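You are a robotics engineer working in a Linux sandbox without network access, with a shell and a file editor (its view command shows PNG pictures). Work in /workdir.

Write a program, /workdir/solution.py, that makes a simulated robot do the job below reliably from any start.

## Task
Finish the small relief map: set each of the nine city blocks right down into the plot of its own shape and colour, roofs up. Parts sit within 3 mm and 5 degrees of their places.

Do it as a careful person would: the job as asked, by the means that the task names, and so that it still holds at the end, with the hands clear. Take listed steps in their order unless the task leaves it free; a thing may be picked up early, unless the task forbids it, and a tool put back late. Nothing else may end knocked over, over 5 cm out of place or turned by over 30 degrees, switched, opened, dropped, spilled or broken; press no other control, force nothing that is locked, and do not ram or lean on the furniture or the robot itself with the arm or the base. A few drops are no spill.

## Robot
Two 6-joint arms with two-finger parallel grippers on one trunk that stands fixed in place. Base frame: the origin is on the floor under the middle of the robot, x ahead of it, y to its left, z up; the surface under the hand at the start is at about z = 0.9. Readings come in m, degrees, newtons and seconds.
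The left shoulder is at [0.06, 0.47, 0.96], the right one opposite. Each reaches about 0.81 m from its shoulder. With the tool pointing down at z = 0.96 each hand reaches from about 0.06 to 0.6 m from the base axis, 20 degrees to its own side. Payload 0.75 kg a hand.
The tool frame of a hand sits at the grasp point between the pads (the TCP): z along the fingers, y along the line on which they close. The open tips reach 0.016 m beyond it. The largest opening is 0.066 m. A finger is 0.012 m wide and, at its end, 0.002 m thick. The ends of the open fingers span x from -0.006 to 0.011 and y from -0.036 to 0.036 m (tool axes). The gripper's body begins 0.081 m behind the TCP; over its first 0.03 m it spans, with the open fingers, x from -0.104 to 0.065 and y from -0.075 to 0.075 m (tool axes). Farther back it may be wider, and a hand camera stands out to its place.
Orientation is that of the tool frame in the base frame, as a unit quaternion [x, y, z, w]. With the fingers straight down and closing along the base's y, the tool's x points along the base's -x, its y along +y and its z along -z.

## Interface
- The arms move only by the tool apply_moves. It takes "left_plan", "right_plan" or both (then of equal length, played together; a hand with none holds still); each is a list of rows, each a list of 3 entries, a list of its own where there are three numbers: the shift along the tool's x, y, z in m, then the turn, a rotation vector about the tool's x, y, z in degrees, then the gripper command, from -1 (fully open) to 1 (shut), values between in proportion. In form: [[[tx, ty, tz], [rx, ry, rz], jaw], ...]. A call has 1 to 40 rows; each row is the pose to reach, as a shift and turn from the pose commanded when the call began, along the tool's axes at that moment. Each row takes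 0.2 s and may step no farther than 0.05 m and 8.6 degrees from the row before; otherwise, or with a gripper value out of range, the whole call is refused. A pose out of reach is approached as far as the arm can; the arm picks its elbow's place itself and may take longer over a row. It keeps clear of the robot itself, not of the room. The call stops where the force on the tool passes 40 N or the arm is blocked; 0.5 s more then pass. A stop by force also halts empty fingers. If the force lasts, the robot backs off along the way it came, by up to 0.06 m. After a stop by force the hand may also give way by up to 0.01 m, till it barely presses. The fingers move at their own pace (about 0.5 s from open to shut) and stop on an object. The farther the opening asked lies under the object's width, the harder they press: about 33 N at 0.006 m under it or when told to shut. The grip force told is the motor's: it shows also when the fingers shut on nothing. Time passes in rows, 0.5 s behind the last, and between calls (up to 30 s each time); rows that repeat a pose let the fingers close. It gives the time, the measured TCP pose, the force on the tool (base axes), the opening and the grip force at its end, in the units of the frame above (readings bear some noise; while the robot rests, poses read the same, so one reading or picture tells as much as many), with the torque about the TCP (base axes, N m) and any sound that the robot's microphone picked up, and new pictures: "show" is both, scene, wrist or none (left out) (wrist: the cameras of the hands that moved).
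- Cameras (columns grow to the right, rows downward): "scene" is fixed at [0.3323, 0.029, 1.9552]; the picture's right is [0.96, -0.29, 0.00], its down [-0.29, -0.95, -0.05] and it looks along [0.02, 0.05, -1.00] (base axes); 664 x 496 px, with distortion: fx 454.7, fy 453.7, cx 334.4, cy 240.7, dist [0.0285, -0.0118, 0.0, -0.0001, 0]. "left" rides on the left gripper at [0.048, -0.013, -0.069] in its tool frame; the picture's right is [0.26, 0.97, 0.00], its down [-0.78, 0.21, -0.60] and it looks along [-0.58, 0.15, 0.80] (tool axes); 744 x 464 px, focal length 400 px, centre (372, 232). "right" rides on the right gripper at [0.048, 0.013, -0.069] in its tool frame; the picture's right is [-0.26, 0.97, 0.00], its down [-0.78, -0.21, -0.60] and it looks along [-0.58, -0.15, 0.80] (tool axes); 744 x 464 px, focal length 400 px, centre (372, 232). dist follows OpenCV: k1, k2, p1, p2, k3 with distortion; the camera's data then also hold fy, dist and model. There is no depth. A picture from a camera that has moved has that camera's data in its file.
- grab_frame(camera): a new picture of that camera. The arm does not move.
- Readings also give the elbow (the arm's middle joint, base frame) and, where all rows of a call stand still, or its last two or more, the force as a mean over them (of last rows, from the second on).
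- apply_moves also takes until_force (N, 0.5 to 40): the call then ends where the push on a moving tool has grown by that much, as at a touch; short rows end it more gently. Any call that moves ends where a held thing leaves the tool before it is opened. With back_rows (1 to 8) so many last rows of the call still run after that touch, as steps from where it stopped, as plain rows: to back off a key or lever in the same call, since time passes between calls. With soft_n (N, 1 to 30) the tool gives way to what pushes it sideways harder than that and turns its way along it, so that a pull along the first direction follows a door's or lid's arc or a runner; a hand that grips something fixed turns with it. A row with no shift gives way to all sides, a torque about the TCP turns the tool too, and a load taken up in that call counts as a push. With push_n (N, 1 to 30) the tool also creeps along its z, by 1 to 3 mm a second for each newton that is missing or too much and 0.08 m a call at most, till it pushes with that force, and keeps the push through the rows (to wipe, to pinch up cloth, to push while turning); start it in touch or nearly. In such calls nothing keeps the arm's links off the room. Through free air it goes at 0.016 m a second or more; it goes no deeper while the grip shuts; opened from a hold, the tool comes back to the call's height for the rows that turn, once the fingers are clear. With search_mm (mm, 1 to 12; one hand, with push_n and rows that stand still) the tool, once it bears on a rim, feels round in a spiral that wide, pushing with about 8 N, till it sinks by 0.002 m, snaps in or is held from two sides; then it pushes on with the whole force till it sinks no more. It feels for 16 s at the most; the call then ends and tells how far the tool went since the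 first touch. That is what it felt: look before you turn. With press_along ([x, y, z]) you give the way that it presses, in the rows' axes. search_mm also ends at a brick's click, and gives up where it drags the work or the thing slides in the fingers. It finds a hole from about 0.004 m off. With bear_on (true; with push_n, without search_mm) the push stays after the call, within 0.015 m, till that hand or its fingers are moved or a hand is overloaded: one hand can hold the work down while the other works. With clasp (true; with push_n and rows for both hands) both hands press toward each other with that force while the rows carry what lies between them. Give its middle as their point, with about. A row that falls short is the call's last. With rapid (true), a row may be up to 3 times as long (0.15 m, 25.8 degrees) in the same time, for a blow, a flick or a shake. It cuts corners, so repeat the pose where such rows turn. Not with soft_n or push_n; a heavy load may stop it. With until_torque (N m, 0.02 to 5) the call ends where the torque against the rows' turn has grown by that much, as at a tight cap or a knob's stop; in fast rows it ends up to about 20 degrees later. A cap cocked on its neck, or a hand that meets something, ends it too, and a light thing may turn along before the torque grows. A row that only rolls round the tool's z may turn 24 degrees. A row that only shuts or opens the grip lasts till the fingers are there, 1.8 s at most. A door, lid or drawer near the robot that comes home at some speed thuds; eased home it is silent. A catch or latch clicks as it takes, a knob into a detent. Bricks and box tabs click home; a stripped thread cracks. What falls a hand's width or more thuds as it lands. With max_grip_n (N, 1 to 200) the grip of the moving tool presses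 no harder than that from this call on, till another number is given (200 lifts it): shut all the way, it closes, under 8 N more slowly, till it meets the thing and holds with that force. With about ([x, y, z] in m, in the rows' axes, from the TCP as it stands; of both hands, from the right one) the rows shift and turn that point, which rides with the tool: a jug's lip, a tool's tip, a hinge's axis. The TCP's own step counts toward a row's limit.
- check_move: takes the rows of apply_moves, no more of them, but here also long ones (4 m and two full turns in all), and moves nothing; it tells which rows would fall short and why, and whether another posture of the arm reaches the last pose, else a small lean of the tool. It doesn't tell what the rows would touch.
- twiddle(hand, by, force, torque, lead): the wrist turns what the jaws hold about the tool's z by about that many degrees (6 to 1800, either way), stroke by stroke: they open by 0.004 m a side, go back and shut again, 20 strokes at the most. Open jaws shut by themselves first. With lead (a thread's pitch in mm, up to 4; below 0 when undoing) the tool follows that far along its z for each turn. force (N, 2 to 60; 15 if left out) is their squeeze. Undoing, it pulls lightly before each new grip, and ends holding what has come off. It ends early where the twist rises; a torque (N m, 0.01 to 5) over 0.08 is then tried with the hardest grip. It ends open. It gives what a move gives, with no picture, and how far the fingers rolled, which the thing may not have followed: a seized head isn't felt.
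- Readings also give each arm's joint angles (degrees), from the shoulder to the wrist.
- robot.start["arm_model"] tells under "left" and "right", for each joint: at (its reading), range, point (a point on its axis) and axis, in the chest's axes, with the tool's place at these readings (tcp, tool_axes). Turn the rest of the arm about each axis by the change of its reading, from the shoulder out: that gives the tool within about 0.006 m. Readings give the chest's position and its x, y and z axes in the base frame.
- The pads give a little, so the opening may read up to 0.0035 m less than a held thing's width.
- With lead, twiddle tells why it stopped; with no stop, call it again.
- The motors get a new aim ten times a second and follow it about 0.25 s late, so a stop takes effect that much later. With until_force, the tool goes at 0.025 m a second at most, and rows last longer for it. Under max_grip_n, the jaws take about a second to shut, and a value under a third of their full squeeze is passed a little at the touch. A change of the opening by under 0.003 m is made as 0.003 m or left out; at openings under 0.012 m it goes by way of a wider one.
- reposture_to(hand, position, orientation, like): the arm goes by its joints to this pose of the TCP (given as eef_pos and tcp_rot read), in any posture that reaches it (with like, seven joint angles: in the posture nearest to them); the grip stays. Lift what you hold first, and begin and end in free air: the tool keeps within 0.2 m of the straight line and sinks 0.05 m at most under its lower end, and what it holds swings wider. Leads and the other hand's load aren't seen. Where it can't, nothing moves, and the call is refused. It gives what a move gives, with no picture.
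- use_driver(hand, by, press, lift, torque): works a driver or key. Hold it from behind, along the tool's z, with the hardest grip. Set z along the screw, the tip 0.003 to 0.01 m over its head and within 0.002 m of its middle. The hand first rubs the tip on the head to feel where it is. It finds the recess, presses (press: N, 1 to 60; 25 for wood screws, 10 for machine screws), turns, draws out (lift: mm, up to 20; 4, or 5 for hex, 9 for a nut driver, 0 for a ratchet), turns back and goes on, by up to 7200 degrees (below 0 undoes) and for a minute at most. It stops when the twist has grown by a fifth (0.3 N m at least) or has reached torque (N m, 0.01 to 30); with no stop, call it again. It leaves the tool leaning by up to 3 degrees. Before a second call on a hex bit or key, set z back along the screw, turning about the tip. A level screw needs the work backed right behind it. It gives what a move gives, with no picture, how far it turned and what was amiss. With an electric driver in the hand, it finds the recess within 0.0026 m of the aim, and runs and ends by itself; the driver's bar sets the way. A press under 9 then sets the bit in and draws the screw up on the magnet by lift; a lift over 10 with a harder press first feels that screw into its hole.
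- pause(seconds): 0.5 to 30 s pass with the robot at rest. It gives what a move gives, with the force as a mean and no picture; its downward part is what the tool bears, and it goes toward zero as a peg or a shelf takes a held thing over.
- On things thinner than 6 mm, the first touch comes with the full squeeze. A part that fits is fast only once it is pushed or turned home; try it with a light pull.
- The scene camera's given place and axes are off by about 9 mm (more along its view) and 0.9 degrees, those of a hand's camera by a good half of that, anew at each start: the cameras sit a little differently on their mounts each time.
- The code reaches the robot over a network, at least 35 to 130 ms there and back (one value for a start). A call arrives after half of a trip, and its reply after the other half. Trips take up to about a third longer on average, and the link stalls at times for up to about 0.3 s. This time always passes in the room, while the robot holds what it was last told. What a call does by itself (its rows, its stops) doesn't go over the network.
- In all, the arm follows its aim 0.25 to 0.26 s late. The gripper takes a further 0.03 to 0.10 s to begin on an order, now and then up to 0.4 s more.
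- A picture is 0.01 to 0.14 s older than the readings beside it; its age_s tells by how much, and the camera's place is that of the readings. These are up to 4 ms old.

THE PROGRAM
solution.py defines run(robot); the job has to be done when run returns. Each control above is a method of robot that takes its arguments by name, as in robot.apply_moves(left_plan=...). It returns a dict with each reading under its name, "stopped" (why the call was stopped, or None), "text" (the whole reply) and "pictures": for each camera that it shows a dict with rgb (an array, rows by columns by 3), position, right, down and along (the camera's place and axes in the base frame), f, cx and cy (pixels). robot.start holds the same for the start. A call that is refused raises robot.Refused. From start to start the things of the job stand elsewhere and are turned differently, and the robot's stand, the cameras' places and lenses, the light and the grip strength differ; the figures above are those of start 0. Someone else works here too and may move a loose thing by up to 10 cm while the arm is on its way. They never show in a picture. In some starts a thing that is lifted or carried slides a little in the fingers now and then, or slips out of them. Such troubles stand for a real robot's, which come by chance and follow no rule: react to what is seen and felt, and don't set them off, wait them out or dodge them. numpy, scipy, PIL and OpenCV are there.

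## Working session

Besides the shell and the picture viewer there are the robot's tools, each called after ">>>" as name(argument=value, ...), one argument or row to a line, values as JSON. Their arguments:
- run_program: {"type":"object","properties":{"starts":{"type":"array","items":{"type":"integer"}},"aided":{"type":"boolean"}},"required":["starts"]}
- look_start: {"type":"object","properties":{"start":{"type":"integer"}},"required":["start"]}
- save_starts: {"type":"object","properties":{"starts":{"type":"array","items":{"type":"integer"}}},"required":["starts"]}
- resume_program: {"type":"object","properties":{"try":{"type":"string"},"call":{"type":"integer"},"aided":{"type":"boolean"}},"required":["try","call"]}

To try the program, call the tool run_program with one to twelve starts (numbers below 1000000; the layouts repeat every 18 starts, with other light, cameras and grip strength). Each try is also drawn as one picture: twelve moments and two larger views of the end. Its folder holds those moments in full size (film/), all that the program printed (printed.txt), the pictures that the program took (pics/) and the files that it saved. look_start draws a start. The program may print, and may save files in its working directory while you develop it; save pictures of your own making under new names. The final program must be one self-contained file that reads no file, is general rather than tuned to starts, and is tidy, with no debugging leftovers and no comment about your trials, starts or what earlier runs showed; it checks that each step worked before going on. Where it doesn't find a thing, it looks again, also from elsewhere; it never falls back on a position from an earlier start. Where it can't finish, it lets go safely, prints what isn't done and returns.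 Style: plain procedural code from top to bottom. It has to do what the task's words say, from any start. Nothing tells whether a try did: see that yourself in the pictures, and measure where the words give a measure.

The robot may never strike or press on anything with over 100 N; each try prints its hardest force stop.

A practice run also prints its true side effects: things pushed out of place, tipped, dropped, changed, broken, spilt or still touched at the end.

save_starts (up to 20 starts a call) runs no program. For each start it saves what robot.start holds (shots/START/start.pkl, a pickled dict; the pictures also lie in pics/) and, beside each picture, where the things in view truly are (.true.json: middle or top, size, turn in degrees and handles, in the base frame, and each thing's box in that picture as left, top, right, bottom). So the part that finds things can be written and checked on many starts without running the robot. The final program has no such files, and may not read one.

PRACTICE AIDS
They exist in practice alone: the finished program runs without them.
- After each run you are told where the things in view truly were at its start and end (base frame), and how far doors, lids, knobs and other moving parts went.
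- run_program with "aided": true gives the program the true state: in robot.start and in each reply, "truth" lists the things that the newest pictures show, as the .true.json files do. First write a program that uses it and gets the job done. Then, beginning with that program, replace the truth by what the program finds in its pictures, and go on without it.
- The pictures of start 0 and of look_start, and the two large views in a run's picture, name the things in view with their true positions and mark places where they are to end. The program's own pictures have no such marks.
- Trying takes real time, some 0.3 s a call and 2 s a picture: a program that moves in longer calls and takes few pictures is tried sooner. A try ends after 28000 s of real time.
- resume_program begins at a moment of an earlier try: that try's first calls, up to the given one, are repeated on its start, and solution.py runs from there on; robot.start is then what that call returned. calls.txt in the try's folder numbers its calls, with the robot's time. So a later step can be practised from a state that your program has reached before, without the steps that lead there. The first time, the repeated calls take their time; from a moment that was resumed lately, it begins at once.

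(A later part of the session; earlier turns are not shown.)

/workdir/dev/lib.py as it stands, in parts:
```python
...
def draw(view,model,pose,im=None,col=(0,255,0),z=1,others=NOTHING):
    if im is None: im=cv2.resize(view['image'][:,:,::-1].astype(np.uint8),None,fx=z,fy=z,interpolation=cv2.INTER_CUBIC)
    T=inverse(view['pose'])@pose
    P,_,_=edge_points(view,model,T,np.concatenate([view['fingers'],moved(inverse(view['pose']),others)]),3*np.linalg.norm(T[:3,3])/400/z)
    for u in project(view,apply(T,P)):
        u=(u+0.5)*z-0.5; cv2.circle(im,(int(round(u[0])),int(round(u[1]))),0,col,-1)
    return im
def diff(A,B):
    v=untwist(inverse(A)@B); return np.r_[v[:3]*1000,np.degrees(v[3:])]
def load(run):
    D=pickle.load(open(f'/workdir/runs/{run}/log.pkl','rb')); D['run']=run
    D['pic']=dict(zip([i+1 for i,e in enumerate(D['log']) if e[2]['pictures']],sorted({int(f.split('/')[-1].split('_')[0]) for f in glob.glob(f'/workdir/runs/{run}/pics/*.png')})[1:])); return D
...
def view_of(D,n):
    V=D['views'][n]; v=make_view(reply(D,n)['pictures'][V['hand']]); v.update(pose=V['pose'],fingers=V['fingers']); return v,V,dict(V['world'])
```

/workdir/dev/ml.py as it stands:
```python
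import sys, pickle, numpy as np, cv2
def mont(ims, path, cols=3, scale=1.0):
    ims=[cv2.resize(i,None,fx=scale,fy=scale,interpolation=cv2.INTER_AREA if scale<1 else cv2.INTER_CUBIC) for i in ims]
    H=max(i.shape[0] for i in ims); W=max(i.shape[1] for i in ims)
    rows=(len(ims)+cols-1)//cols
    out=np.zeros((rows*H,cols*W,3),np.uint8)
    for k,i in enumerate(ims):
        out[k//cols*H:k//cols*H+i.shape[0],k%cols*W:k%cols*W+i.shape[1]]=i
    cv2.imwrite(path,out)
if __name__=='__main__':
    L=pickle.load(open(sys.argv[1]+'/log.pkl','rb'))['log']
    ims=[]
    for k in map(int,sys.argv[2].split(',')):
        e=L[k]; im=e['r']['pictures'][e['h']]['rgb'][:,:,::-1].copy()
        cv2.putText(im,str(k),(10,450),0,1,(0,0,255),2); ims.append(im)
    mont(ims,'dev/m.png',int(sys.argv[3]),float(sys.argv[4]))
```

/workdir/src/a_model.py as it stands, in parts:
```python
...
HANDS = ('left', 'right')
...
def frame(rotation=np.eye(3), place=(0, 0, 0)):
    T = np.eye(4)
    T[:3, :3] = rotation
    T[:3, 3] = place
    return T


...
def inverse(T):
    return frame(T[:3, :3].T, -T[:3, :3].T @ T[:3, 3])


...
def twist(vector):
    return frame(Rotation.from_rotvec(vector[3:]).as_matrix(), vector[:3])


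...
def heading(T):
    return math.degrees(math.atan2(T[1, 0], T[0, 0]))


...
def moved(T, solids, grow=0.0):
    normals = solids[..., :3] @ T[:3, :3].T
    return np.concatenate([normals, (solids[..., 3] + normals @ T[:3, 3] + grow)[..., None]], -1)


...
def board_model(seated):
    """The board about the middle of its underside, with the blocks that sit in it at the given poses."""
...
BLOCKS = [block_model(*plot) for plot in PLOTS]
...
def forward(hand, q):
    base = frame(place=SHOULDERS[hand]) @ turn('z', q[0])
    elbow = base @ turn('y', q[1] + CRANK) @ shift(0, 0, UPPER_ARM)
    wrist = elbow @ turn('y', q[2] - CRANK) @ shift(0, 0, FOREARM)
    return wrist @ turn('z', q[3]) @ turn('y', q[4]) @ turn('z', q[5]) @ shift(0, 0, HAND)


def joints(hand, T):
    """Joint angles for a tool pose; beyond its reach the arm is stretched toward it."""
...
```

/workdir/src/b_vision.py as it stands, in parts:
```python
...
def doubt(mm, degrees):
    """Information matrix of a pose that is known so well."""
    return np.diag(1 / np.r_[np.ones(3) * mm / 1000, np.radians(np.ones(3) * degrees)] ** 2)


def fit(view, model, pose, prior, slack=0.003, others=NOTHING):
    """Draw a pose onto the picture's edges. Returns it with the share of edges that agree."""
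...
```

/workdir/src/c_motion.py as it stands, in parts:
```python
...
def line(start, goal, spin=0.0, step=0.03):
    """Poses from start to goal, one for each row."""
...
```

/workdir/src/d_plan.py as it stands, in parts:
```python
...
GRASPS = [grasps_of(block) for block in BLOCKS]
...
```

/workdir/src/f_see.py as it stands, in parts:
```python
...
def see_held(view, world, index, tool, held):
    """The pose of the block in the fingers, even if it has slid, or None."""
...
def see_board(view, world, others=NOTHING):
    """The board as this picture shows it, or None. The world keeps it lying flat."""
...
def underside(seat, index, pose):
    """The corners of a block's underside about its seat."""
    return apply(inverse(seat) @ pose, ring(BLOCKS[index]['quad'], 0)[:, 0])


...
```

```bash
cd /workdir && cat dev/trace.py && cat > dev/tip.py <<'EOF'
# per-call position of the block's corners about the seat, from readings + the vision at the nearest look
exec(open('/workdir/dev/lib.py').read())
def trace(run,index,corner,n0,n1,pics=False):
    D=load(run); looks=[n for n in sorted(D['views']) if n0<=n<=n1]; held=None; ims=[]
    V0=D['views'][looks[0]]; h=V0['hand']
    def toolof(n):
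        r=D['log'][n-1][2]; T=frame(Rotation.from_quat(r[h+'_tcp_rot']).as_matrix(),r[h+'_eef_pos']); return forward(h,joints(h,T)+V0['offsets']),joints(h,T)
    block=BLOCKS[index]; walls=block['solids'][0,[(corner-1)%4,corner]]; prevq=None
    for n in range(looks[0],n1+1):
        tool,q=toolof(n); r=D['log'][n-1][2]
        if n in looks:
            v,V,w=view_of(D,n)
            if held is None: P,s=max((fit(v,block,tool@inverse(g['pose']),doubt(3,5)) for g in GRASPS[index] if not g['rough']),key=lambda e:e[1]); held=inverse(tool)@P
            P=see_held(v,w,index,tool,held); P=tool@held if P is None else P; held=inverse(tool)@P
            O=moved(P,block['solids']); B=see_board(v,w,O)
            if B is not None: seat=B@block['seat']; ims.append(draw(v,block,P,draw(v,board_model(w['seated']),B,others=O,z=1),col=(255,0,0)))
        c=underside(seat,index,tool@held); g=walls[:,3]-walls[:,:3]@c[corner]
        print(n,'L' if n in looks else ' ','gaps',g*1000,'z',np.roll(c[:,2],-corner)*1000,'yaw %.2f'%heading(inverse(seat)@tool@held),'F',r[h+'_ft_force'],'' if prevq is None else q-prevq); prevq=q
    print('q',q)
    if pics: mont(ims,'/workdir/dev/m.png',2,1.0)
if __name__=='__main__': trace(sys.argv[1],*map(int,sys.argv[2:6]),len(sys.argv)>6)
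EOF
python dev/tip.py 010_start5 0 2 298 347 p
```

```text
exec(open('/workdir/dev/lib.py').read())
# trace.py run first last : per call commanded and moved tool-tip steps (base axes), joints, lead
D=load(sys.argv[1]); n0,n1=int(sys.argv[2]),int(sys.argv[3])
class R: pass
rb=R(); rb.start=D['start']; rig=make_rig(rb)
cmd={h:rig[h]['command'] for h in HANDS}; last=dict(cmd)
for n,(name,kw,r) in enumerate(D['log'][:n1],1):
    if name!='apply_moves': continue
    h='left' if 'left_plan' in kw else 'right'; rows=kw[h+'_plan']; rig['reply']=r
    c0=cmd[h]; cmd[h]=c0@twist(np.r_[rows[-1][0],np.radians(rows[-1][1])]); now=read_pose(rig,h); flag=''
    if r['stopped'] or 'out of reach' in r['text']: cmd[h]=now; flag='RESET'
    if n>=n0: print(n,h[0],len(rows),'cmd',((cmd[h]-c0)[:3,3]*1000).round(1),'mv',((now-last[h])[:3,3]*1000).round(1),'lead',(joints(h,cmd[h])-joints(h,now)).round(1),'F',r[h+'_ft_force'],'PIC' if r['pictures'] else '',flag, joints(h,now).round() if n==n0 else '')
    last[h]=now
298 L gaps [-13.1   -1.69] z [40.73 39.58 39.75 40.47] yaw 0.19 F [-12.9, -11.7, -1.9] 
299   gaps [1.42 1.64] z [ 9.29 13.83 16.8  14.77] yaw -0.48 F [0.5, 2.3, 3.5] [-0.45  4.47 -1.22  7.53 -2.52 -1.54]
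300   gaps [2.18 3.54] z [ 7.51 12.89 15.98 13.49] yaw 0.20 F [14.8, 14.0, 0.5] [ 0.    0.08  0.41  1.14 -0.28 -1.17]
301   gaps [1.46 3.77] z [ 7.54 12.8  16.11 13.73] yaw -0.19 F [4.6, 4.3, -3.2] [-0.06  0.01 -0.06 -0.01  0.18  0.52]
302   gaps [4.08 1.01] z [ 9.38 15.26 18.13 15.28] yaw -0.29 F [10.4, 9.1, -1.2] [-0.02 -0.12  0.07 -0.01 -0.83 -0.4 ]
303   gaps [2.96 1.62] z [10.37 16.38 19.55 16.7 ] yaw -0.22 F [1.9, 2.9, -4.2] [-0.19  0.01 -0.19  0.45  0.61  0.  ]
304 L gaps [2.5  1.95] z [10.53 16.71 20.   17.07] yaw -0.27 F [2.3, 2.5, -3.9] [-0.01  0.09 -0.25 -0.06  0.25  0.12]
305   gaps [3.38 0.16] z [11.06 17.33 20.33 17.28] yaw -0.42 F [7.8, 7.3, 0.7] [-0.01 -0.16  0.24 -0.25 -0.54 -0.12]
306   gaps [0.11 6.28] z [ 7.6  13.27 16.67 14.07] yaw 0.31 F [-8.2, -7.2, -1.7] [ 0.31 -0.09  0.64  0.26  0.54 -0.28]
307   gaps [1.68 4.22] z [ 7.79 13.61 16.77 14.03] yaw 0.11 F [-11.8, -9.3, -3.5] [-0.01  0.08 -0.14 -0.21 -0.42  0.02]
308   gaps [3.96 1.13] z [ 9.95 15.98 18.77 15.82] yaw -0.34 F [1.2, 0.0, -1.0] [ 0.    0.02 -0.37 -0.48 -0.49  0.34]
309   gaps [2.69 1.75] z [ 9.44 15.07 17.93 15.23] yaw -0.20 F [-1.2, -1.8, 2.3] [-0.01 -0.02  0.03 -0.18  0.34  0.04]
310   gaps [1.76 2.11] z [ 5.22 10.54 13.59 11.11] yaw -0.45 F [-5.1, -4.0, -0.4] [-0.03  0.13  0.47  0.03 -0.26  0.08]
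311   gaps [1.74 2.22] z [ 3.45  8.75 11.72  9.24] yaw -0.07 F [-4.1, -4.0, 2.2] [-0.    0.06  0.23  0.13 -0.13 -0.58]
312   gaps [-0.44  0.08] z [2.08 6.05 8.88 7.16] yaw -0.06 F [-11.0, -8.2, -3.4] [-0.16  0.12 -0.3  -1.13  0.69  0.36]
313   gaps [-0.26 -1.12] z [ 5.43  9.18 11.92 10.31] yaw -0.50 F [-6.4, -4.8, -3.2] [ 0.   -0.08 -0.54 -0.59  0.3   0.81]
314   gaps [ 0.02 -1.97] z [ 6.05  9.8  12.32 10.66] yaw 0.16 F [-4.0, -1.3, -2.3] [-0.07  0.03 -0.16  0.02  0.21 -0.76]
315   gaps [-1.29 -2.01] z [ 5.76  9.11 11.86 10.5 ] yaw -0.55 F [-15.5, -11.4, -1.8] [-0.05 -0.04  0.01 -0.33  0.17  0.93]
316   gaps [ 0.06 -1.81] z [ 5.79  9.47 12.16 10.58] yaw 0.00 F [-0.4, -0.6, 5.4] [ 0.04  0.28 -0.45  0.34  0.17 -0.55]
317 L gaps [ 0.29 -2.25] z [ 6.11  9.38 11.71 10.3 ] yaw -0.02 F [-0.8, -0.8, 5.6] [ 0.01  0.02 -0.02 -0.   -0.    0.01]
318   gaps [-14.54  -0.6 ] z [35.41 33.35 33.77 35.08] yaw -0.03 F [16.6, 12.7, 0.6] [ 0.69 -4.09  0.96 -6.64  2.86  2.67]
319 L gaps [-14.39  -0.48] z [35.57 33.21 33.93 35.49] yaw 0.03 F [14.6, 11.9, 1.2] [ 0.    0.   -0.02 -0.    0.02  0.01]
320   gaps [ 2.6  -0.72] z [ 9.99 14.42 17.39 15.43] yaw -0.28 F [-1.7, -0.4, 2.8] [-0.7   4.11 -1.36  7.84 -2.97 -2.46]
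321   gaps [2.53 1.01] z [ 3.99  9.1  12.28  9.96] yaw -0.26 F [18.1, 14.5, 0.2] [-0.01 -0.13  1.55  1.12 -1.26 -1.02]
322   gaps [2.17 3.55] z [ 7.41 13.25 16.69 13.99] yaw 0.01 F [4.7, 3.6, -3.8] [-0.   -0.28  0.05  0.85  0.33 -0.24]
323   gaps [4.3  1.62] z [15.17 21.97 24.96 21.59] yaw -0.27 F [14.1, 11.5, -1.3] [ 0.   -0.68  0.09  0.03 -0.64 -0.01]
324   gaps [1.67 3.18] z [12.76 18.84 22.07 19.18] yaw -0.29 F [4.6, 3.3, 3.0] [-0.01 -0.08  0.4  -0.24  0.35  0.23]
325   gaps [1.8 1.8] z [ 9.   14.65 17.66 14.99] yaw -0.21 F [5.0, 4.1, 2.2] [-0.    0.19  0.25 -0.37 -0.38 -0.31]
326   gaps [1.9 4.5] z [ 8.77 14.52 17.72 15.02] yaw 0.06 F [-10.4, -7.8, 0.0] [ 0.22  0.14 -0.21  0.26  0.25  0.06]
327   gaps [2.63 2.9 ] z [ 8.61 14.32 17.28 14.56] yaw -0.15 F [2.2, 2.3, 0.7] [ 0.   -0.07  0.16 -0.31 -0.46  0.01]
328 L gaps [2.69 2.56] z [ 8.82 14.23 16.9  14.29] yaw -0.11 F [3.1, 1.8, 0.2] [0. 0. 0. 0. 0. 0.]
329   gaps [2.13 2.98] z [ 8.19 13.32 16.03 13.6 ] yaw -0.08 F [-5.4, -4.8, 1.9] [ 0.03  0.05 -0.05 -0.17  0.18  0.13]
330   gaps [3.05 1.88] z [ 6.54 11.87 14.54 11.98] yaw -0.38 F [0.4, -0.2, 3.8] [-0.03  0.1   0.18  0.1  -0.52 -0.02]
331   gaps [1.69 2.5 ] z [2.24 6.84 9.75 7.67] yaw -0.39 F [-13.1, -12.3, -1.4] [-0.01  0.39 -0.12 -0.25  0.39  0.26]
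332   gaps [1.58 2.93] z [ 2.64  7.24 10.16  8.08] yaw -0.39 F [-11.6, -10.6, -2.0] [ 0.04 -0.07  0.05 -0.02 -0.01  0.05]
333   gaps [3.72 2.11] z [ 3.47  8.81 11.59  9.04] yaw 0.01 F [5.0, 3.5, 1.6] [-0.04  0.2  -0.32  0.57 -0.15 -0.72]
334   gaps [ 1.17 -0.29] z [2.07 5.92 8.33 6.58] yaw 0.07 F [13.4, 11.3, -1.7] [-0.1  -0.21  0.29 -1.43  0.23  0.14]
335   gaps [-0.19 -0.54] z [3.48 6.72 9.15 7.77] yaw -0.47 F [8.7, 8.2, -3.2] [ 0.02 -0.21 -0.03 -0.73  0.22  0.94]
336   gaps [-0.7  -1.36] z [ 5.51  8.77 11.14  9.73] yaw -0.16 F [10.7, 9.8, -2.7] [-0.17 -0.12 -0.15  0.06  0.4  -0.35]
337 L gaps [-0.82 -1.31] z [ 5.57  9.41 11.77 10.02] yaw -0.25 F [10.0, 9.5, -1.7] [-0.01  0.   -0.04 -0.    0.04  0.01]
338   gaps [-1.54 -1.34] z [ 5.62  9.16 11.43  9.84] yaw -0.03 F [-9.6, -8.3, 0.2] [-0.01 -0.08  0.07 -0.23  0.16 -0.16]
339   gaps [-0.4  -1.61] z [3.54 7.48 9.62 7.76] yaw 0.12 F [11.2, 7.6, 8.6] [ 0.03  0.03  0.46  0.36 -0.7  -0.63]
340   gaps [-0.86 -0.9 ] z [3.87 7.58 9.82 8.12] yaw -0.40 F [-7.2, -6.1, 2.1] [ 0.12 -0.08  0.01 -0.34 -0.03  0.81]
341   gaps [-0.79 -0.87] z [3.85 7.38 9.6  8.  ] yaw -0.24 F [-10.5, -8.0, 3.1] [ 0.03  0.13 -0.28 -0.15  0.25  0.01]
342 L gaps [-1.62 -0.79] z [5.84 5.03 7.32 8.31] yaw 0.13 F [-10.1, -8.5, 3.3] [ 0.03  0.02 -0.06 -0.15  0.03  0.  ]
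343   gaps [-1.23 -0.49] z [5.33 4.41 6.61 7.64] yaw 0.33 F [0.9, 0.7, 7.5] [ 0.1   0.11 -0.14 -0.13  0.03 -0.11]
344   gaps [-0.43  0.03] z [3.   2.7  5.07 5.76] yaw -0.05 F [0.7, 1.2, 6.8] [ 0.01 -0.01  0.61  0.64 -0.81 -0.1 ]
345   gaps [-0.36  0.07] z [2.86 2.56 5.01 5.72] yaw 0.01 F [4.7, 4.9, 8.5] [-0.03  0.15 -0.26  0.08  0.23  0.04]
346   gaps [-0.29 -0.02] z [2.86 2.56 5.01 5.72] yaw 0.01 F [5.1, 5.7, 9.4] [-0.01  0.02 -0.05 -0.    0.02  0.01]
347 L gaps [-0.94 -0.36] z [4.79 0.03 2.58 5.96] yaw 0.28 F [4.6, 4.2, 10.0] [ 0.01 -0.12  0.27  0.06 -0.27 -0.02]
q [ 39.41  47.49  46.98  29.78  63.23 129.94]
```

View /workdir/dev/m.png

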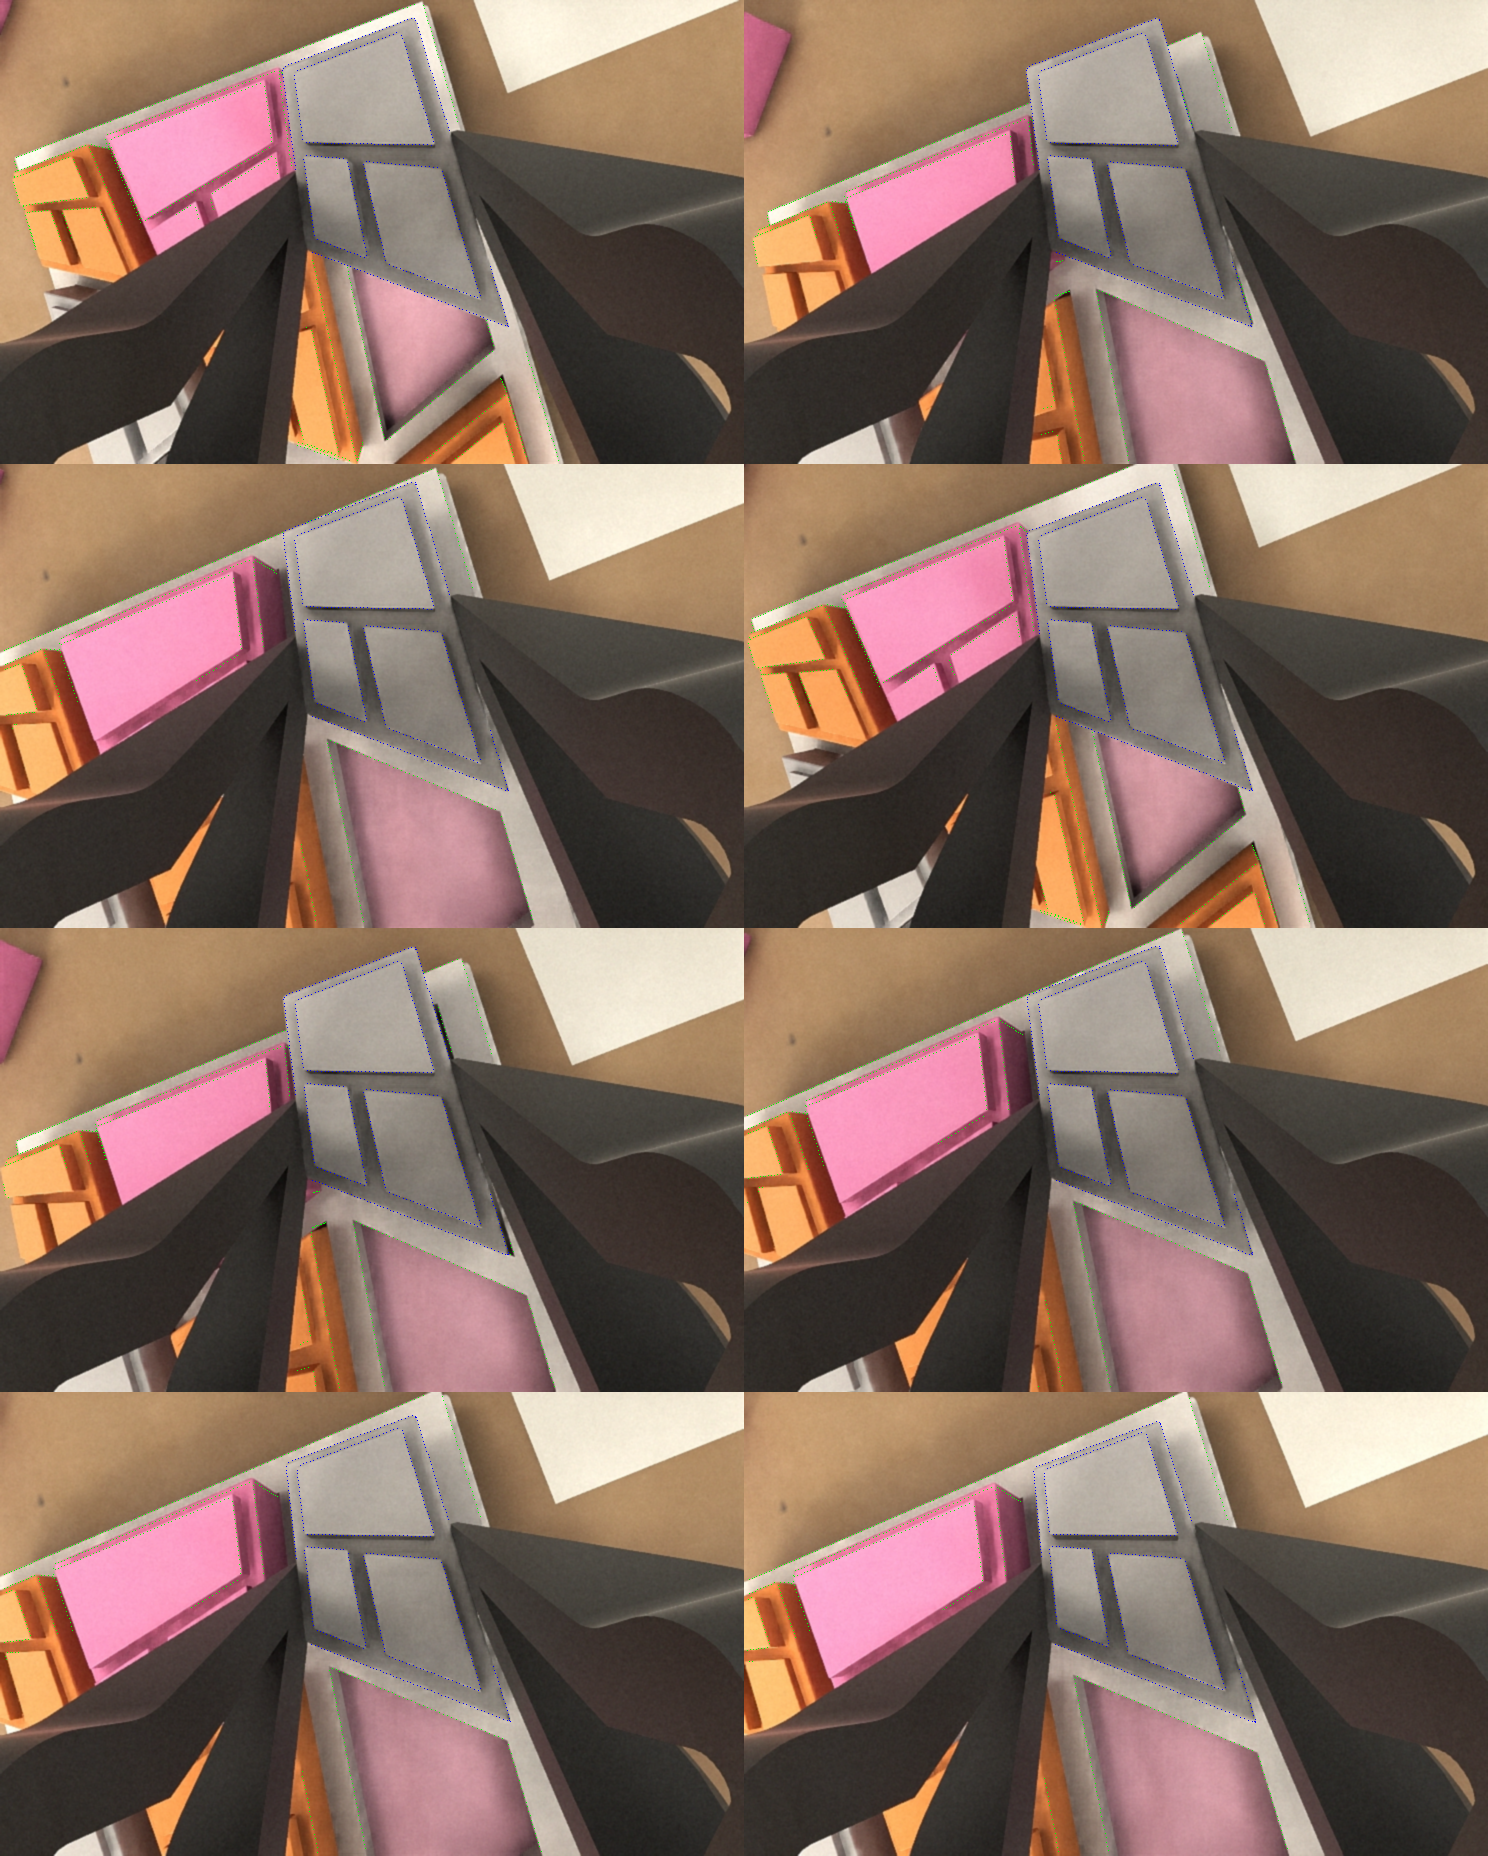

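```bash
cd /workdir && cat dev/t_lash.py && cat > dev/jdata.py <<'EOF'
exec(open('/workdir/dev/lib.py').read())
def jdata(run):
    D=pickle.load(open(f'/workdir/runs/{run}/log.pkl','rb'))
    rp=lambda r,h: frame(Rotation.from_quat(r[h+'_tcp_rot']).as_matrix(),r[h+'_eef_pos'])
    cmd={h:rp(D['start'],h) for h in HANDS}; out={h:[] for h in HANDS}
    for n,(name,kw,r) in enumerate(D['log'],1):
        if name!='apply_moves': continue
        h='left' if 'left_plan' in kw else 'right'; rows=kw[h+'_plan']; c0=cmd[h]
        path=np.array([joints(h,c0@twist(np.r_[row[0],np.radians(row[1])])) for row in rows])
        cmd[h]=c0@twist(np.r_[rows[-1][0],np.radians(rows[-1][1])]); now=rp(r,h); reset=bool(r['stopped'] or 'out of reach' in r['text'])
        out[h].append(dict(n=n,path=path,q=joints(h,now),F=np.array(r[h+'_ft_force']),reset=reset,t=r['time_s'],pic=bool(r['pictures']),w=r[h+'_width'],c0=joints(h,c0),z=now[2,3]))
        if reset: cmd[h]=now
    return out
if __name__=='__main__':
    runs=sorted(f.split('/')[-2] for f in glob.glob('/workdir/runs/0[01][09]_*/log.pkl'))
    pickle.dump({r:jdata(r) for r in runs},open('/workdir/dev/jdata.pkl','wb')); print(runs)
EOF
python dev/jdata.py && python - <<'EOF'
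import pickle,numpy as np
np.set_printoptions(precision=2,suppress=True,linewidth=200)
J=pickle.load(open('/workdir/dev/jdata.pkl','rb'))['010_start5']['right']
for a,b in zip(J,J[1:]):
    if 298<=b['n']<=338: print(b['n'],len(b['path']),'dc',b['path'][-1]-a['path'][-1],'dq',b['q']-a['q'],'lead',b['path'][-1]-b['q'],'%.1f'%(b['t']-a['t']))
EOF
```

```text
exec(open('/workdir/dev/lib.py').read())
class R: pass
def series(run):
    D=load(run); rb=R(); rb.start=D['start']; rig=make_rig(rb)
    cmd={h:rig[h]['command'] for h in HANDS}; last={h:joints(h,cmd[h]) for h in HANDS}; out={h:[] for h in HANDS}
    for n,(name,kw,r) in enumerate(D['log'],1):
        if name!='apply_moves': continue
        h='left' if 'left_plan' in kw else 'right'; rows=kw[h+'_plan']; rig['reply']=r
        T=lambda row: twist(np.r_[row[0],np.radians(row[1])])
        c0=cmd[h]; qs=np.array([joints(h,c0)]+[joints(h,c0@T(row)) for row in rows]); cmd[h]=c0@T(rows[-1])
        q=joints(h,read_pose(rig,h)); bad=bool(r['stopped'] or 'out of reach' in r['text'] or 'push_n' in kw)
        if bad: cmd[h]=read_pose(rig,h)
        out[h].append((np.diff(qs,axis=0),q-last[h],bad)); last[h]=q
    return out
for run in sys.argv[1:]:
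  for h,S in series(run).items():
    if len(S)<40: continue
    for j in range(6):
        res=[]
        for d in np.arange(0,1.3,0.05):
            s=0; e=[]; skip=0
            for dq,mv,bad in S:
                pred=0
                for x in dq[:,j]:
                    s2=np.clip(s+x,-d,d); pred+=x-(s2-s); s=s2
                skip=3 if bad or len(dq)>12 else skip-1
                if skip<2 and np.abs(dq).max()>1e-3: e.append(mv[j]-pred)
            res.append((np.sqrt(np.mean(np.square(e))),d))
        print(run,h,j,'rms none %.2f best %.2f d %.2f'%(res[0][0],*min(res)),len(e))
['009_start1', '009_start2', '009_start4', '009_start7', '010_start0', '010_start10', '010_start11', '010_start12', '010_start13', '010_start14', '010_start15', '010_start3', '010_start5', '010_start6', '010_start8', '010_start9']
298 1 dc [-0.  0.  0. -0.  0. -0.] dq [ 0.01  0.02 -0.06 -0.01  0.03  0.02] lead [ 0.29 -0.93  0.4   0.56 -0.51  0.27] 0.8
299 4 dc [-1.04  5.18 -1.27  8.01 -1.97 -2.48] dq [-0.45  4.47 -1.22  7.53 -2.52 -1.54] lead [-0.3  -0.22  0.34  1.04  0.04 -0.67] 2.4
300 2 dc [-0.09 -1.66  0.98  1.28 -0.82 -1.11] dq [ 0.    0.08  0.41  1.14 -0.28 -1.17] lead [-0.39 -1.96  0.92  1.17 -0.5  -0.61] 1.0
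301 2 dc [-0.06 -0.12 -0.28 -0.1  -0.1   0.74] dq [-0.06  0.01 -0.06 -0.01  0.18  0.52] lead [-0.4  -2.09  0.7   1.09 -0.79 -0.39] 1.0
302 2 dc [-0.04 -0.1  -0.24  0.15 -0.2  -0.7 ] dq [-0.02 -0.12  0.07 -0.01 -0.83 -0.4 ] lead [-0.43 -2.06  0.39  1.25 -0.15 -0.69] 1.0
303 2 dc [-0.02 -0.05 -0.08  0.07  0.5   0.64] dq [-0.19  0.01 -0.19  0.45  0.61  0.  ] lead [-0.25 -2.12  0.51  0.87 -0.27 -0.06] 1.0
304 1 dc [-0.  0. -0.  0. -0. -0.] dq [-0.01  0.09 -0.25 -0.06  0.25  0.12] lead [-0.24 -2.21  0.76  0.93 -0.52 -0.18] 0.8
305 2 dc [ 0.28  0.54  0.25 -0.13 -0.11 -0.54] dq [-0.01 -0.16  0.24 -0.25 -0.54 -0.12] lead [ 0.05 -1.51  0.76  1.06 -0.08 -0.6 ] 2.0
306 2 dc [ 0.3   0.66  0.32  0.29  0.32 -0.13] dq [ 0.31 -0.09  0.64  0.26  0.54 -0.28] lead [ 0.04 -0.76  0.44  1.08 -0.31 -0.45] 1.0
307 2 dc [-0.21 -0.18 -0.12 -0.5  -0.79  0.21] dq [-0.01  0.08 -0.14 -0.21 -0.42  0.02] lead [-0.16 -1.02  0.46  0.79 -0.68 -0.26] 1.0
308 2 dc [-0.17 -0.23 -0.12 -0.18 -0.27  0.44] dq [ 0.    0.02 -0.37 -0.48 -0.49  0.34] lead [-0.33 -1.27  0.71  1.08 -0.46 -0.16] 1.0
309 2 dc [ 0.39  0.65  0.35 -0.32  0.28  0.11] dq [-0.01 -0.02  0.03 -0.18  0.34  0.04] lead [ 0.07 -0.6   1.02  0.93 -0.52 -0.09] 1.0
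310 2 dc [ 0.1   0.29  0.14 -0.17 -0.19  0.05] dq [-0.03  0.13  0.47  0.03 -0.26  0.08] lead [ 0.19 -0.44  0.69  0.73 -0.44 -0.12] 1.0
311 2 dc [ 0.05  0.1   0.05  0.35 -0.14 -0.81] dq [-0.    0.06  0.23  0.13 -0.13 -0.58] lead [ 0.24 -0.39  0.51  0.95 -0.46 -0.35] 1.0
312 2 dc [-0.61 -0.82 -0.3  -1.41  0.53  0.81] dq [-0.16  0.12 -0.3  -1.13  0.69  0.36] lead [-0.21 -1.33  0.51  0.67 -0.61  0.09] 1.0
313 2 dc [-0.09 -0.47 -0.27 -0.18  0.13  0.05] dq [ 0.   -0.08 -0.54 -0.59  0.3   0.81] lead [-0.3  -1.73  0.77  1.07 -0.78 -0.67] 1.0
314 2 dc [-0.02  0.23  0.15 -0.09  0.18 -0.76] dq [-0.07  0.03 -0.16  0.02  0.21 -0.76] lead [-0.25 -1.53  1.09  0.95 -0.81 -0.68] 1.0
315 2 dc [ 0.01  0.42  0.23 -0.01  0.14  0.84] dq [-0.05 -0.04  0.01 -0.33  0.17  0.93] lead [-0.18 -1.08  1.31  1.27 -0.84 -0.77] 1.0
316 2 dc [ 0.16  0.55  0.21  0.47 -0.   -0.93] dq [ 0.04  0.28 -0.45  0.34  0.17 -0.55] lead [-0.06 -0.81  1.96  1.39 -1.01 -1.14] 1.0
317 1 dc [ 0.  0.  0. -0.  0. -0.] dq [ 0.01  0.02 -0.02 -0.   -0.    0.01] lead [-0.06 -0.84  1.98  1.39 -1.01 -1.15] 0.7
318 4 dc [ 1.01 -5.87  0.52 -7.4   2.99  3.67] dq [ 0.69 -4.09  0.96 -6.64  2.86  2.67] lead [ 0.26 -2.62  1.55  0.64 -0.88 -0.16] 2.4
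319 1 dc [ 0.  0.  0. -0. -0.  0.] dq [ 0.    0.   -0.02 -0.    0.02  0.01] lead [ 0.26 -2.62  1.57  0.64 -0.89 -0.17] 0.8
320 4 dc [-1.06  5.87 -1.23  8.37 -2.9  -3.06] dq [-0.7   4.11 -1.36  7.84 -2.97 -2.46] lead [-0.1  -0.86  1.7   1.17 -0.83 -0.77] 2.7
321 2 dc [ 0.54 -2.25  2.25  1.43 -1.65 -1.22] dq [-0.01 -0.13  1.55  1.12 -1.26 -1.02] lead [ 0.44 -2.98  2.4   1.47 -1.22 -0.98] 1.0
322 2 dc [-0.33 -0.27 -0.61  0.71  0.36 -0.11] dq [-0.   -0.28  0.05  0.85  0.33 -0.24] lead [ 0.11 -2.98  1.73  1.33 -1.2  -0.85] 1.0
323 2 dc [-0.22 -0.12 -0.27 -0.22 -0.16  0.14] dq [ 0.   -0.68  0.09  0.03 -0.64 -0.01] lead [-0.1  -2.41  1.37  1.08 -0.71 -0.7 ] 1.0
324 2 dc [ 0.36  1.15  0.56 -0.55  0.34  0.58] dq [-0.01 -0.08  0.4  -0.24  0.35  0.23] lead [ 0.27 -1.18  1.54  0.77 -0.72 -0.35] 1.0
325 2 dc [ 0.22  0.26  0.33 -0.2  -0.37 -0.71] dq [-0.    0.19  0.25 -0.37 -0.38 -0.31] lead [ 0.49 -1.11  1.62  0.94 -0.71 -0.75] 1.1
326 2 dc [ 0.03  0.   -0.01  0.51 -0.1  -0.1 ] dq [ 0.22  0.14 -0.21  0.26  0.25  0.06] lead [ 0.3  -1.26  1.81  1.19 -1.06 -0.91] 1.0
327 2 dc [-0.25 -0.31 -0.14 -0.44 -0.22  0.43] dq [ 0.   -0.07  0.16 -0.31 -0.46  0.01] lead [ 0.04 -1.49  1.51  1.07 -0.83 -0.5 ] 1.0
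328 1 dc [0. 0. 0. 0. 0. 0.] dq [0. 0. 0. 0. 0. 0.] lead [ 0.04 -1.49  1.51  1.07 -0.83 -0.5 ] 0.8
329 2 dc [ 0.26  0.48  0.24 -0.3  -0.14  0.31] dq [ 0.03  0.05 -0.05 -0.17  0.18  0.13] lead [ 0.27 -1.06  1.8   0.94 -1.14 -0.32] 2.4
330 2 dc [ 0.05  0.22  0.1  -0.22 -0.25  0.1 ] dq [-0.03  0.1   0.18  0.1  -0.52 -0.02] lead [ 0.35 -0.95  1.72  0.62 -0.88 -0.2 ] 1.0
331 2 dc [ 0.02  0.12  0.06 -0.06  0.17 -0.1 ] dq [-0.01  0.39 -0.12 -0.25  0.39  0.26] lead [ 0.39 -1.22  1.9   0.81 -1.1  -0.56] 1.0
332 2 dc [-0.14 -0.32 -0.15  0.52 -0.15 -0.69] dq [ 0.04 -0.07  0.05 -0.02 -0.01  0.05] lead [ 0.2  -1.47  1.7   1.35 -1.24 -1.3 ] 1.0
333 2 dc [-0.15 -0.24 -0.11  0.27 -0.13 -0.28] dq [-0.04  0.2  -0.32  0.57 -0.15 -0.72] lead [ 0.1  -1.9   1.91  1.05 -1.22 -0.86] 1.0
334 2 dc [-0.44 -0.8  -0.42 -1.76  0.95  1.17] dq [-0.1  -0.21  0.29 -1.43  0.23  0.14] lead [-0.24 -2.48  1.19  0.71 -0.5   0.17] 1.0
335 2 dc [-0.14 -0.19 -0.33 -0.37  0.47  0.44] dq [ 0.02 -0.21 -0.03 -0.73  0.22  0.94] lead [-0.41 -2.46  0.89  1.06 -0.25 -0.33] 1.0
336 2 dc [-0.08 -0.08 -0.03 -0.07  0.24 -0.67] dq [-0.17 -0.12 -0.15  0.06  0.4  -0.35] lead [-0.32 -2.42  1.02  0.93 -0.4  -0.66] 1.0
337 1 dc [ 0. -0.  0.  0.  0.  0.] dq [-0.01  0.   -0.04 -0.    0.04  0.01] lead [-0.31 -2.42  1.05  0.94 -0.45 -0.67] 0.8
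338 2 dc [ 0.41  1.27  0.64 -0.25 -0.17 -0.16] dq [-0.01 -0.08  0.07 -0.23  0.16 -0.16] lead [ 0.11 -1.07  1.62  0.92 -0.78 -0.67] 1.9
```

```bash
cd /workdir && python - <<'EOF'
import pickle,numpy as np
np.set_printoptions(precision=2,suppress=True,linewidth=200)
A=pickle.load(open('/workdir/dev/jdata.pkl','rb'))
for run in ('010_start5','010_start0'):
  J=A[run]['right']
  for b in J:
    if b['z']>1.12 or b['reset']: print(run,b['n'],len(b['path']),'q',b['q'],'lead',b['path'][-1]-b['q'],b['reset'])
J=A['010_start5']['right']
for a,b in zip(J,J[1:]):
    if 655<=b['n']<=900 and len(b['path'])==3 and b['w']<0.04 and a['w']>0.04: print(b['n'],'q',b['q'],'lead',b['path'][-1]-b['q'])
EOF
```

```text
010_start5 2 8 q [-11.6  -37.54 104.92   0.34 112.22 -11.59] lead [-0.01 -0.31  0.32 -0.26  0.33 -0.05] False
010_start5 29 39 q [-11.83 -37.93 104.91   0.15 112.35 -11.77] lead [ 0.22  0.07  0.33 -0.23  0.21  0.13] False
010_start5 160 37 q [-11.28 -37.51 104.97  -1.63 114.1  -12.5 ] lead [ 0.19 -0.3   0.12 -0.28  0.47  0.14] False
010_start5 435 29 q [-11.44 -38.06 104.89  -1.41 114.3  -12.58] lead [ 0.35  0.25  0.21 -0.34  0.26  0.72] False
010_start5 492 37 q [ -9.84 -37.63 104.82  -1.67 114.15 -11.08] lead [-1.25 -0.19  0.28 -0.24  0.41 -1.28] False
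010_start5 1380 20 q [ -9.78 -38.21 105.41  -1.79 114.13 -11.07] lead [-1.3   0.39 -0.31 -0.12  0.43 -1.29] False
010_start0 2 8 q [-11.73 -38.33 105.38   0.22 112.53 -11.53] lead [ 0.12  0.48 -0.14 -0.21  0.03 -0.11] False
010_start0 29 32 q [-12.12 -37.91 105.06   0.13 112.28 -12.07] lead [ 0.51  0.05  0.18 -0.21  0.27  0.43] False
010_start0 64 37 q [-11.57 -37.87 105.07   0.38 111.82 -15.32] lead [-0.21 -0.06  0.21 -0.2   0.32 -0.39] False
010_start0 408 38 q [-11.83 -38.38 105.74   0.5  111.69 -15.31] lead [ 0.05  0.45 -0.46 -0.33  0.45 -0.41] False
010_start0 476 27 q [-11.97 -38.22 105.51   0.33 111.95 -15.75] lead [ 0.2   0.28 -0.22 -0.15  0.19  0.03] False
010_start0 522 33 q [-11.95 -38.15 105.05   0.57 111.93 -15.64] lead [ 0.18  0.21  0.24 -0.23  0.21  0.42] False
667 q [27.18 20.99 88.    7.33 77.63 57.11] lead [ 0.11 -0.35  0.84  0.5  -0.32 -0.42]
682 q [26.93 21.02 87.97  7.67 77.65 57.39] lead [ 0.22 -0.34  0.88  0.56 -0.42 -0.45]
701 q [26.91 21.12 88.03  7.55 77.59 58.23] lead [ 0.26 -0.21  0.46  0.46 -0.15 -0.39]
719 q [26.92 21.   88.16  7.48 77.79 57.29] lead [ 0.23 -0.05  0.4   0.31  0.01  0.14]
736 q [26.94 21.16 87.78  7.25 78.2  57.91] lead [ 0.2  -0.22  0.67  0.5  -0.33 -0.35]
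750 q [27.14 21.34 87.5   7.   78.04 57.78] lead [ 0.06 -0.2   0.58  0.57 -0.   -0.52]
765 q [27.3  21.04 87.91  7.03 77.78 57.69] lead [ 0.09 -0.13  0.71  0.57 -0.3  -0.32]
784 q [27.1  20.85 88.23  7.15 77.39 58.16] lead [ 0.23 -0.17  0.9   0.49 -0.31 -0.17]
799 q [27.14 21.17 87.87  7.36 78.01 58.06] lead [ 0.19 -0.29  0.7   0.39  0.06 -0.03]
819 q [27.24 20.9  88.15  6.88 77.48 57.98] lead [-0.12 -0.27  0.54  0.6  -0.14 -0.23]
834 q [26.96 20.8  88.56  7.84 77.45 57.34] lead [ 0.03 -0.7   0.6   0.57 -0.11 -0.5 ]
854 q [27.37 20.91 88.05  6.72 77.72 58.17] lead [-0.03 -0.09  0.35  0.44  0.21 -0.15]
872 q [27.13 21.19 87.57  7.36 77.97 57.93] lead [ 0.04 -1.48  0.16  0.33  0.02 -0.28]
890 q [26.98 20.81 88.2   7.28 77.49 57.76] lead [ 0.2  -0.09  0.83  0.66 -0.24 -0.21]
```

```bash
cd /workdir && python - <<'EOF'
exec(open('/workdir/dev/lib.py').read())
A=pickle.load(open('/workdir/dev/jdata.pkl','rb'))
rows=[]
for run in A:
  for h in HANDS:
    J=A[run][h]
    for a0,a,b in zip(J,J[1:],J[2:]):
        if a0['reset'] or a['reset'] or b['reset']: continue
        if min(a['z'],b['z'],a0['z'])<0.943 and not (min(a['w'],b['w'])>0.055): continue
        dc=b['path'][-1]-a['path'][-1]; dq=b['q']-a['q']; dc0=a['path'][-1]-a0['path'][-1]; dq0=a['q']-a0['q']
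        Tb,Ta=forward(h,b['path'][-1]),forward(h,a['path'][-1]); d=diff(Ta,Tb)
        rows.append(np.r_[len(b['path']),np.linalg.norm(d[:3]),np.linalg.norm(d[3:]),dq-dc,dq0-dc0,np.abs(dc0).max(),dq,b['t']-a['t'],dc])
R=np.array(rows); print(len(R))
for lo,hi in ((0,1e-4),(1e-4,0.5),(0.5,1),(1,2),(2,3),(3,5),(5,8),(8,15),(15,40)):
    m=(R[:,1]>=lo)&(R[:,1]<hi)
    if m.sum()>5: print(lo,hi,m.sum(),'res sd',R[m,3:9].std(0),'mad',1.48*np.median(np.abs(R[m,3:9]),0),'still frac',(np.abs(R[m,16:22]).max(1)<0.08).mean().round(2))
m=(R[:,1]>1e-4)&(R[:,1]<8)&(R[:,15]>1e-3)&(R[:,15]<3)
print(m.sum(),'lag1',np.array([np.corrcoef(R[m,3+j],R[m,9+j])[0,1] for j in range(6)]))
print(np.corrcoef(R[m,3:9].T))
# still cases
s=m&(np.abs(R[:,16:22]).max(1)<0.08)
for r in R[s][:25]: print(r[0],r[1:3],'dc',r[23:29],'dq',r[16:22],r[22].round(1))
EOF
```

```text
5216
0 0.0001 1235 res sd [0.03 0.07 0.12 0.07 0.11 0.06] mad [0.01 0.03 0.07 0.   0.05 0.02] still frac 0.6
0.5 1 84 res sd [0.06 0.14 0.13 0.15 0.22 0.29] mad [0.04 0.08 0.09 0.15 0.22 0.23] still frac 0.23
1 2 485 res sd [0.07 0.13 0.16 0.19 0.24 0.31] mad [0.06 0.11 0.13 0.18 0.25 0.27] still frac 0.07
2 3 457 res sd [0.09 0.18 0.24 0.2  0.29 0.34] mad [0.08 0.19 0.17 0.2  0.26 0.33] still frac 0.04
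3 5 609 res sd [0.12 0.28 0.26 0.2  0.28 0.33] mad [0.1  0.32 0.24 0.2  0.26 0.3 ] still frac 0.03
5 8 417 res sd [0.17 0.47 0.33 0.23 0.3  0.33] mad [0.14 0.55 0.29 0.21 0.26 0.32] still frac 0.0
8 15 436 res sd [0.27 0.89 0.54 0.23 0.33 0.36] mad [0.23 1.22 0.59 0.23 0.32 0.35] still frac 0.0
15 40 628 res sd [0.35 0.88 0.66 0.24 0.38 0.47] mad [0.35 0.92 0.61 0.22 0.35 0.48] still frac 0.0
1594 lag1 [ 0.29  0.26 -0.12 -0.17 -0.19 -0.01]
[[ 1.    0.04  0.03 -0.13 -0.01  0.04]
 [ 0.04  1.   -0.09  0.01  0.35 -0.03]
 [ 0.03 -0.09  1.    0.02 -0.57 -0.01]
 [-0.13  0.01  0.02  1.   -0.02 -0.4 ]
 [-0.01  0.35 -0.57 -0.02  1.   -0.03]
 [ 0.04 -0.03 -0.01 -0.4  -0.03  1.  ]]
2.0 [0.95 0.1 ] dc [ 0.03  0.08  0.05 -0.1  -0.18  0.09] dq [ 0.    0.    0.01 -0.   -0.02  0.  ] 1.0
2.0 [1.4  0.69] dc [-0.   -0.06 -0.06  0.1  -0.22 -0.63] dq [ 0.   -0.02  0.05 -0.   -0.03  0.  ] 0.9
2.0 [1.73 0.44] dc [ 0.   -0.09 -0.08  0.04 -0.25 -0.14] dq [-0.01  0.01 -0.02  0.    0.01 -0.01] 1.0
2.0 [1.5  0.37] dc [-0.07  0.12  0.05 -0.12 -0.26 -0.28] dq [ 0.    0.    0.01 -0.01 -0.01  0.01] 1.0
2.0 [0.92 0.2 ] dc [-0.    0.08  0.05 -0.02 -0.1   0.19] dq [ 0.01  0.06 -0.04  0.   -0.02  0.  ] 1.0
2.0 [4.95 0.68] dc [-0.12 -0.45 -0.23 -0.1   0.04 -0.1 ] dq [-0.03  0.01  0.01 -0.   -0.01 -0.03] 1.0
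2.0 [0.92 0.32] dc [-0.01  0.02  0.02 -0.12 -0.21  0.23] dq [ 0.01  0.01 -0.01  0.    0.    0.01] 1.0
2.0 [1.38 0.58] dc [-0.    0.09  0.06  0.01  0.22  0.46] dq [0. 0. 0. 0. 0. 0.] 1.0
2.0 [1.91 0.22] dc [-0.04 -0.17 -0.05 -0.11  0.09 -0.11] dq [-0.01  0.02 -0.05 -0.    0.03  0.  ] 1.0
2.0 [3.26 0.36] dc [-0.01  0.24  0.13 -0.25 -0.18  0.09] dq [ 0.    0.04 -0.    0.   -0.04 -0.01] 0.9
2.0 [0.8  0.36] dc [ 0.04  0.03  0.01  0.17 -0.08  0.27] dq [ 0.    0.01  0.01  0.   -0.01 -0.01] 1.1
2.0 [0.75 0.24] dc [ 0.01  0.04  0.07 -0.29 -0.24  0.24] dq [ 0.   -0.01 -0.04  0.01  0.05 -0.02] 1.0
2.0 [1.2  0.75] dc [-0.06  0.03  0.01 -0.21 -0.17  0.79] dq [ 0.    0.    0.02 -0.01 -0.02  0.01] 0.9
2.0 [0.69 0.16] dc [-0.03 -0.05  0.02 -0.11 -0.06  0.08] dq [ 0.   -0.   -0.01 -0.    0.02  0.  ] 0.9
2.0 [2.52 0.27] dc [-0.01  0.19  0.13 -0.21 -0.18 -0.07] dq [ 0.    0.01  0.02  0.   -0.03 -0.01] 1.0
2.0 [1.07 0.26] dc [-0.03  0.03  0.04 -0.2  -0.02  0.19] dq [ 0.01  0.04  0.04  0.01 -0.08 -0.02] 0.9
2.0 [1.45 0.18] dc [-0.05 -0.09 -0.14 -0.03  0.35  0.14] dq [-0.01 -0.03 -0.02 -0.    0.05  0.  ] 1.0
2.0 [1.32 0.32] dc [ 0.03  0.08  0.05  0.11  0.17 -0.05] dq [ 0.02  0.   -0.    0.    0.    0.02] 1.0
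2.0 [3.88 0.46] dc [-0.11  0.26  0.14 -0.03  0.03  0.12] dq [ 0.    0.01  0.03 -0.   -0.03  0.01] 0.9
2.0 [0.81 0.22] dc [-0.01  0.01  0.01 -0.21 -0.07  0.12] dq [0. 0. 0. 0. 0. 0.] 0.9
2.0 [1.88 0.17] dc [-0.04  0.14  0.08  0.07 -0.08 -0.02] dq [ 0.01  0.03 -0.01 -0.   -0.01  0.01] 0.9
2.0 [1.38 0.03] dc [ 0.05  0.11  0.06 -0.01 -0.18  0.01] dq [-0.01  0.05 -0.07 -0.    0.02 -0.01] 1.0
2.0 [1.36 0.07] dc [ 0.05  0.1   0.05  0.07 -0.14  0.02] dq [ 0.    0.01  0.03  0.   -0.03 -0.01] 0.9
2.0 [2.09 0.17] dc [ 0.03  0.17  0.1  -0.01 -0.12  0.06] dq [ 0.01  0.05 -0.01  0.   -0.04  0.01] 0.9
2.0 [3.46 0.69] dc [ 0.17  0.23  0.12 -0.11 -0.16 -0.57] dq [-0.    0.05 -0.07 -0.    0.02  0.01] 1.0
```

```bash
cd /workdir && cat > dev/plot.py <<'EOF'
import numpy as np,cv2
def scatter(x,y,xr,yr,title='',size=420):
    im=np.full((size,size,3),255,np.uint8)
    P=lambda a,b:(int((a-xr[0])/(xr[1]-xr[0])*size),int((yr[1]-b)/(yr[1]-yr[0])*size))
    cv2.line(im,P(xr[0],0),P(xr[1],0),(200,200,200)); cv2.line(im,P(0,yr[0]),P(0,yr[1]),(200,200,200)); cv2.line(im,P(xr[0],xr[0]),P(xr[1],xr[1]),(200,200,255))
    for a,b in zip(x,y):
        if xr[0]<a<xr[1] and yr[0]<b<yr[1]: cv2.circle(im,P(a,b),1,(150,0,0),-1)
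    cv2.putText(im,f'{title} x{xr} y{yr}',(5,15),0,0.45,(0,0,0)); cv2.rectangle(im,(0,0),(size-1,size-1),(0,0,0)); return im
EOF
python - <<'EOF'
exec(open('/workdir/dev/lib.py').read())
from plot import scatter
A=pickle.load(open('/workdir/dev/jdata.pkl','rb'))
rows=[]
for run in A:
  for h in HANDS:
    J=A[run][h]
    for a,b in zip(J,J[1:]):
        if a['reset'] or b['reset'] or len(b['path'])!=2: continue
        if min(a['z'],b['z'])<0.943 and not (min(a['w'],b['w'])>0.055): continue
        dc=b['path'][-1]-a['path'][-1]; dq=b['q']-a['q']
        rows.append(np.r_[dc,dq,b['path'][-1]-a['q'],b['path'][-1]-b['q']])
R=np.array(rows); print(len(R))
ims=[scatter(R[:,j],R[:,6+j],(-1.5,1.5),(-1.5,1.5),f'j{j} dq vs dc',330) for j in range(6)]+[scatter(R[:,12+j],R[:,6+j],(-2,2),(-2,2),f'j{j} dq vs e',330) for j in range(6)]
mont(ims,'/workdir/dev/m.png',3,1.0)
EOF
```

```text
2552
```

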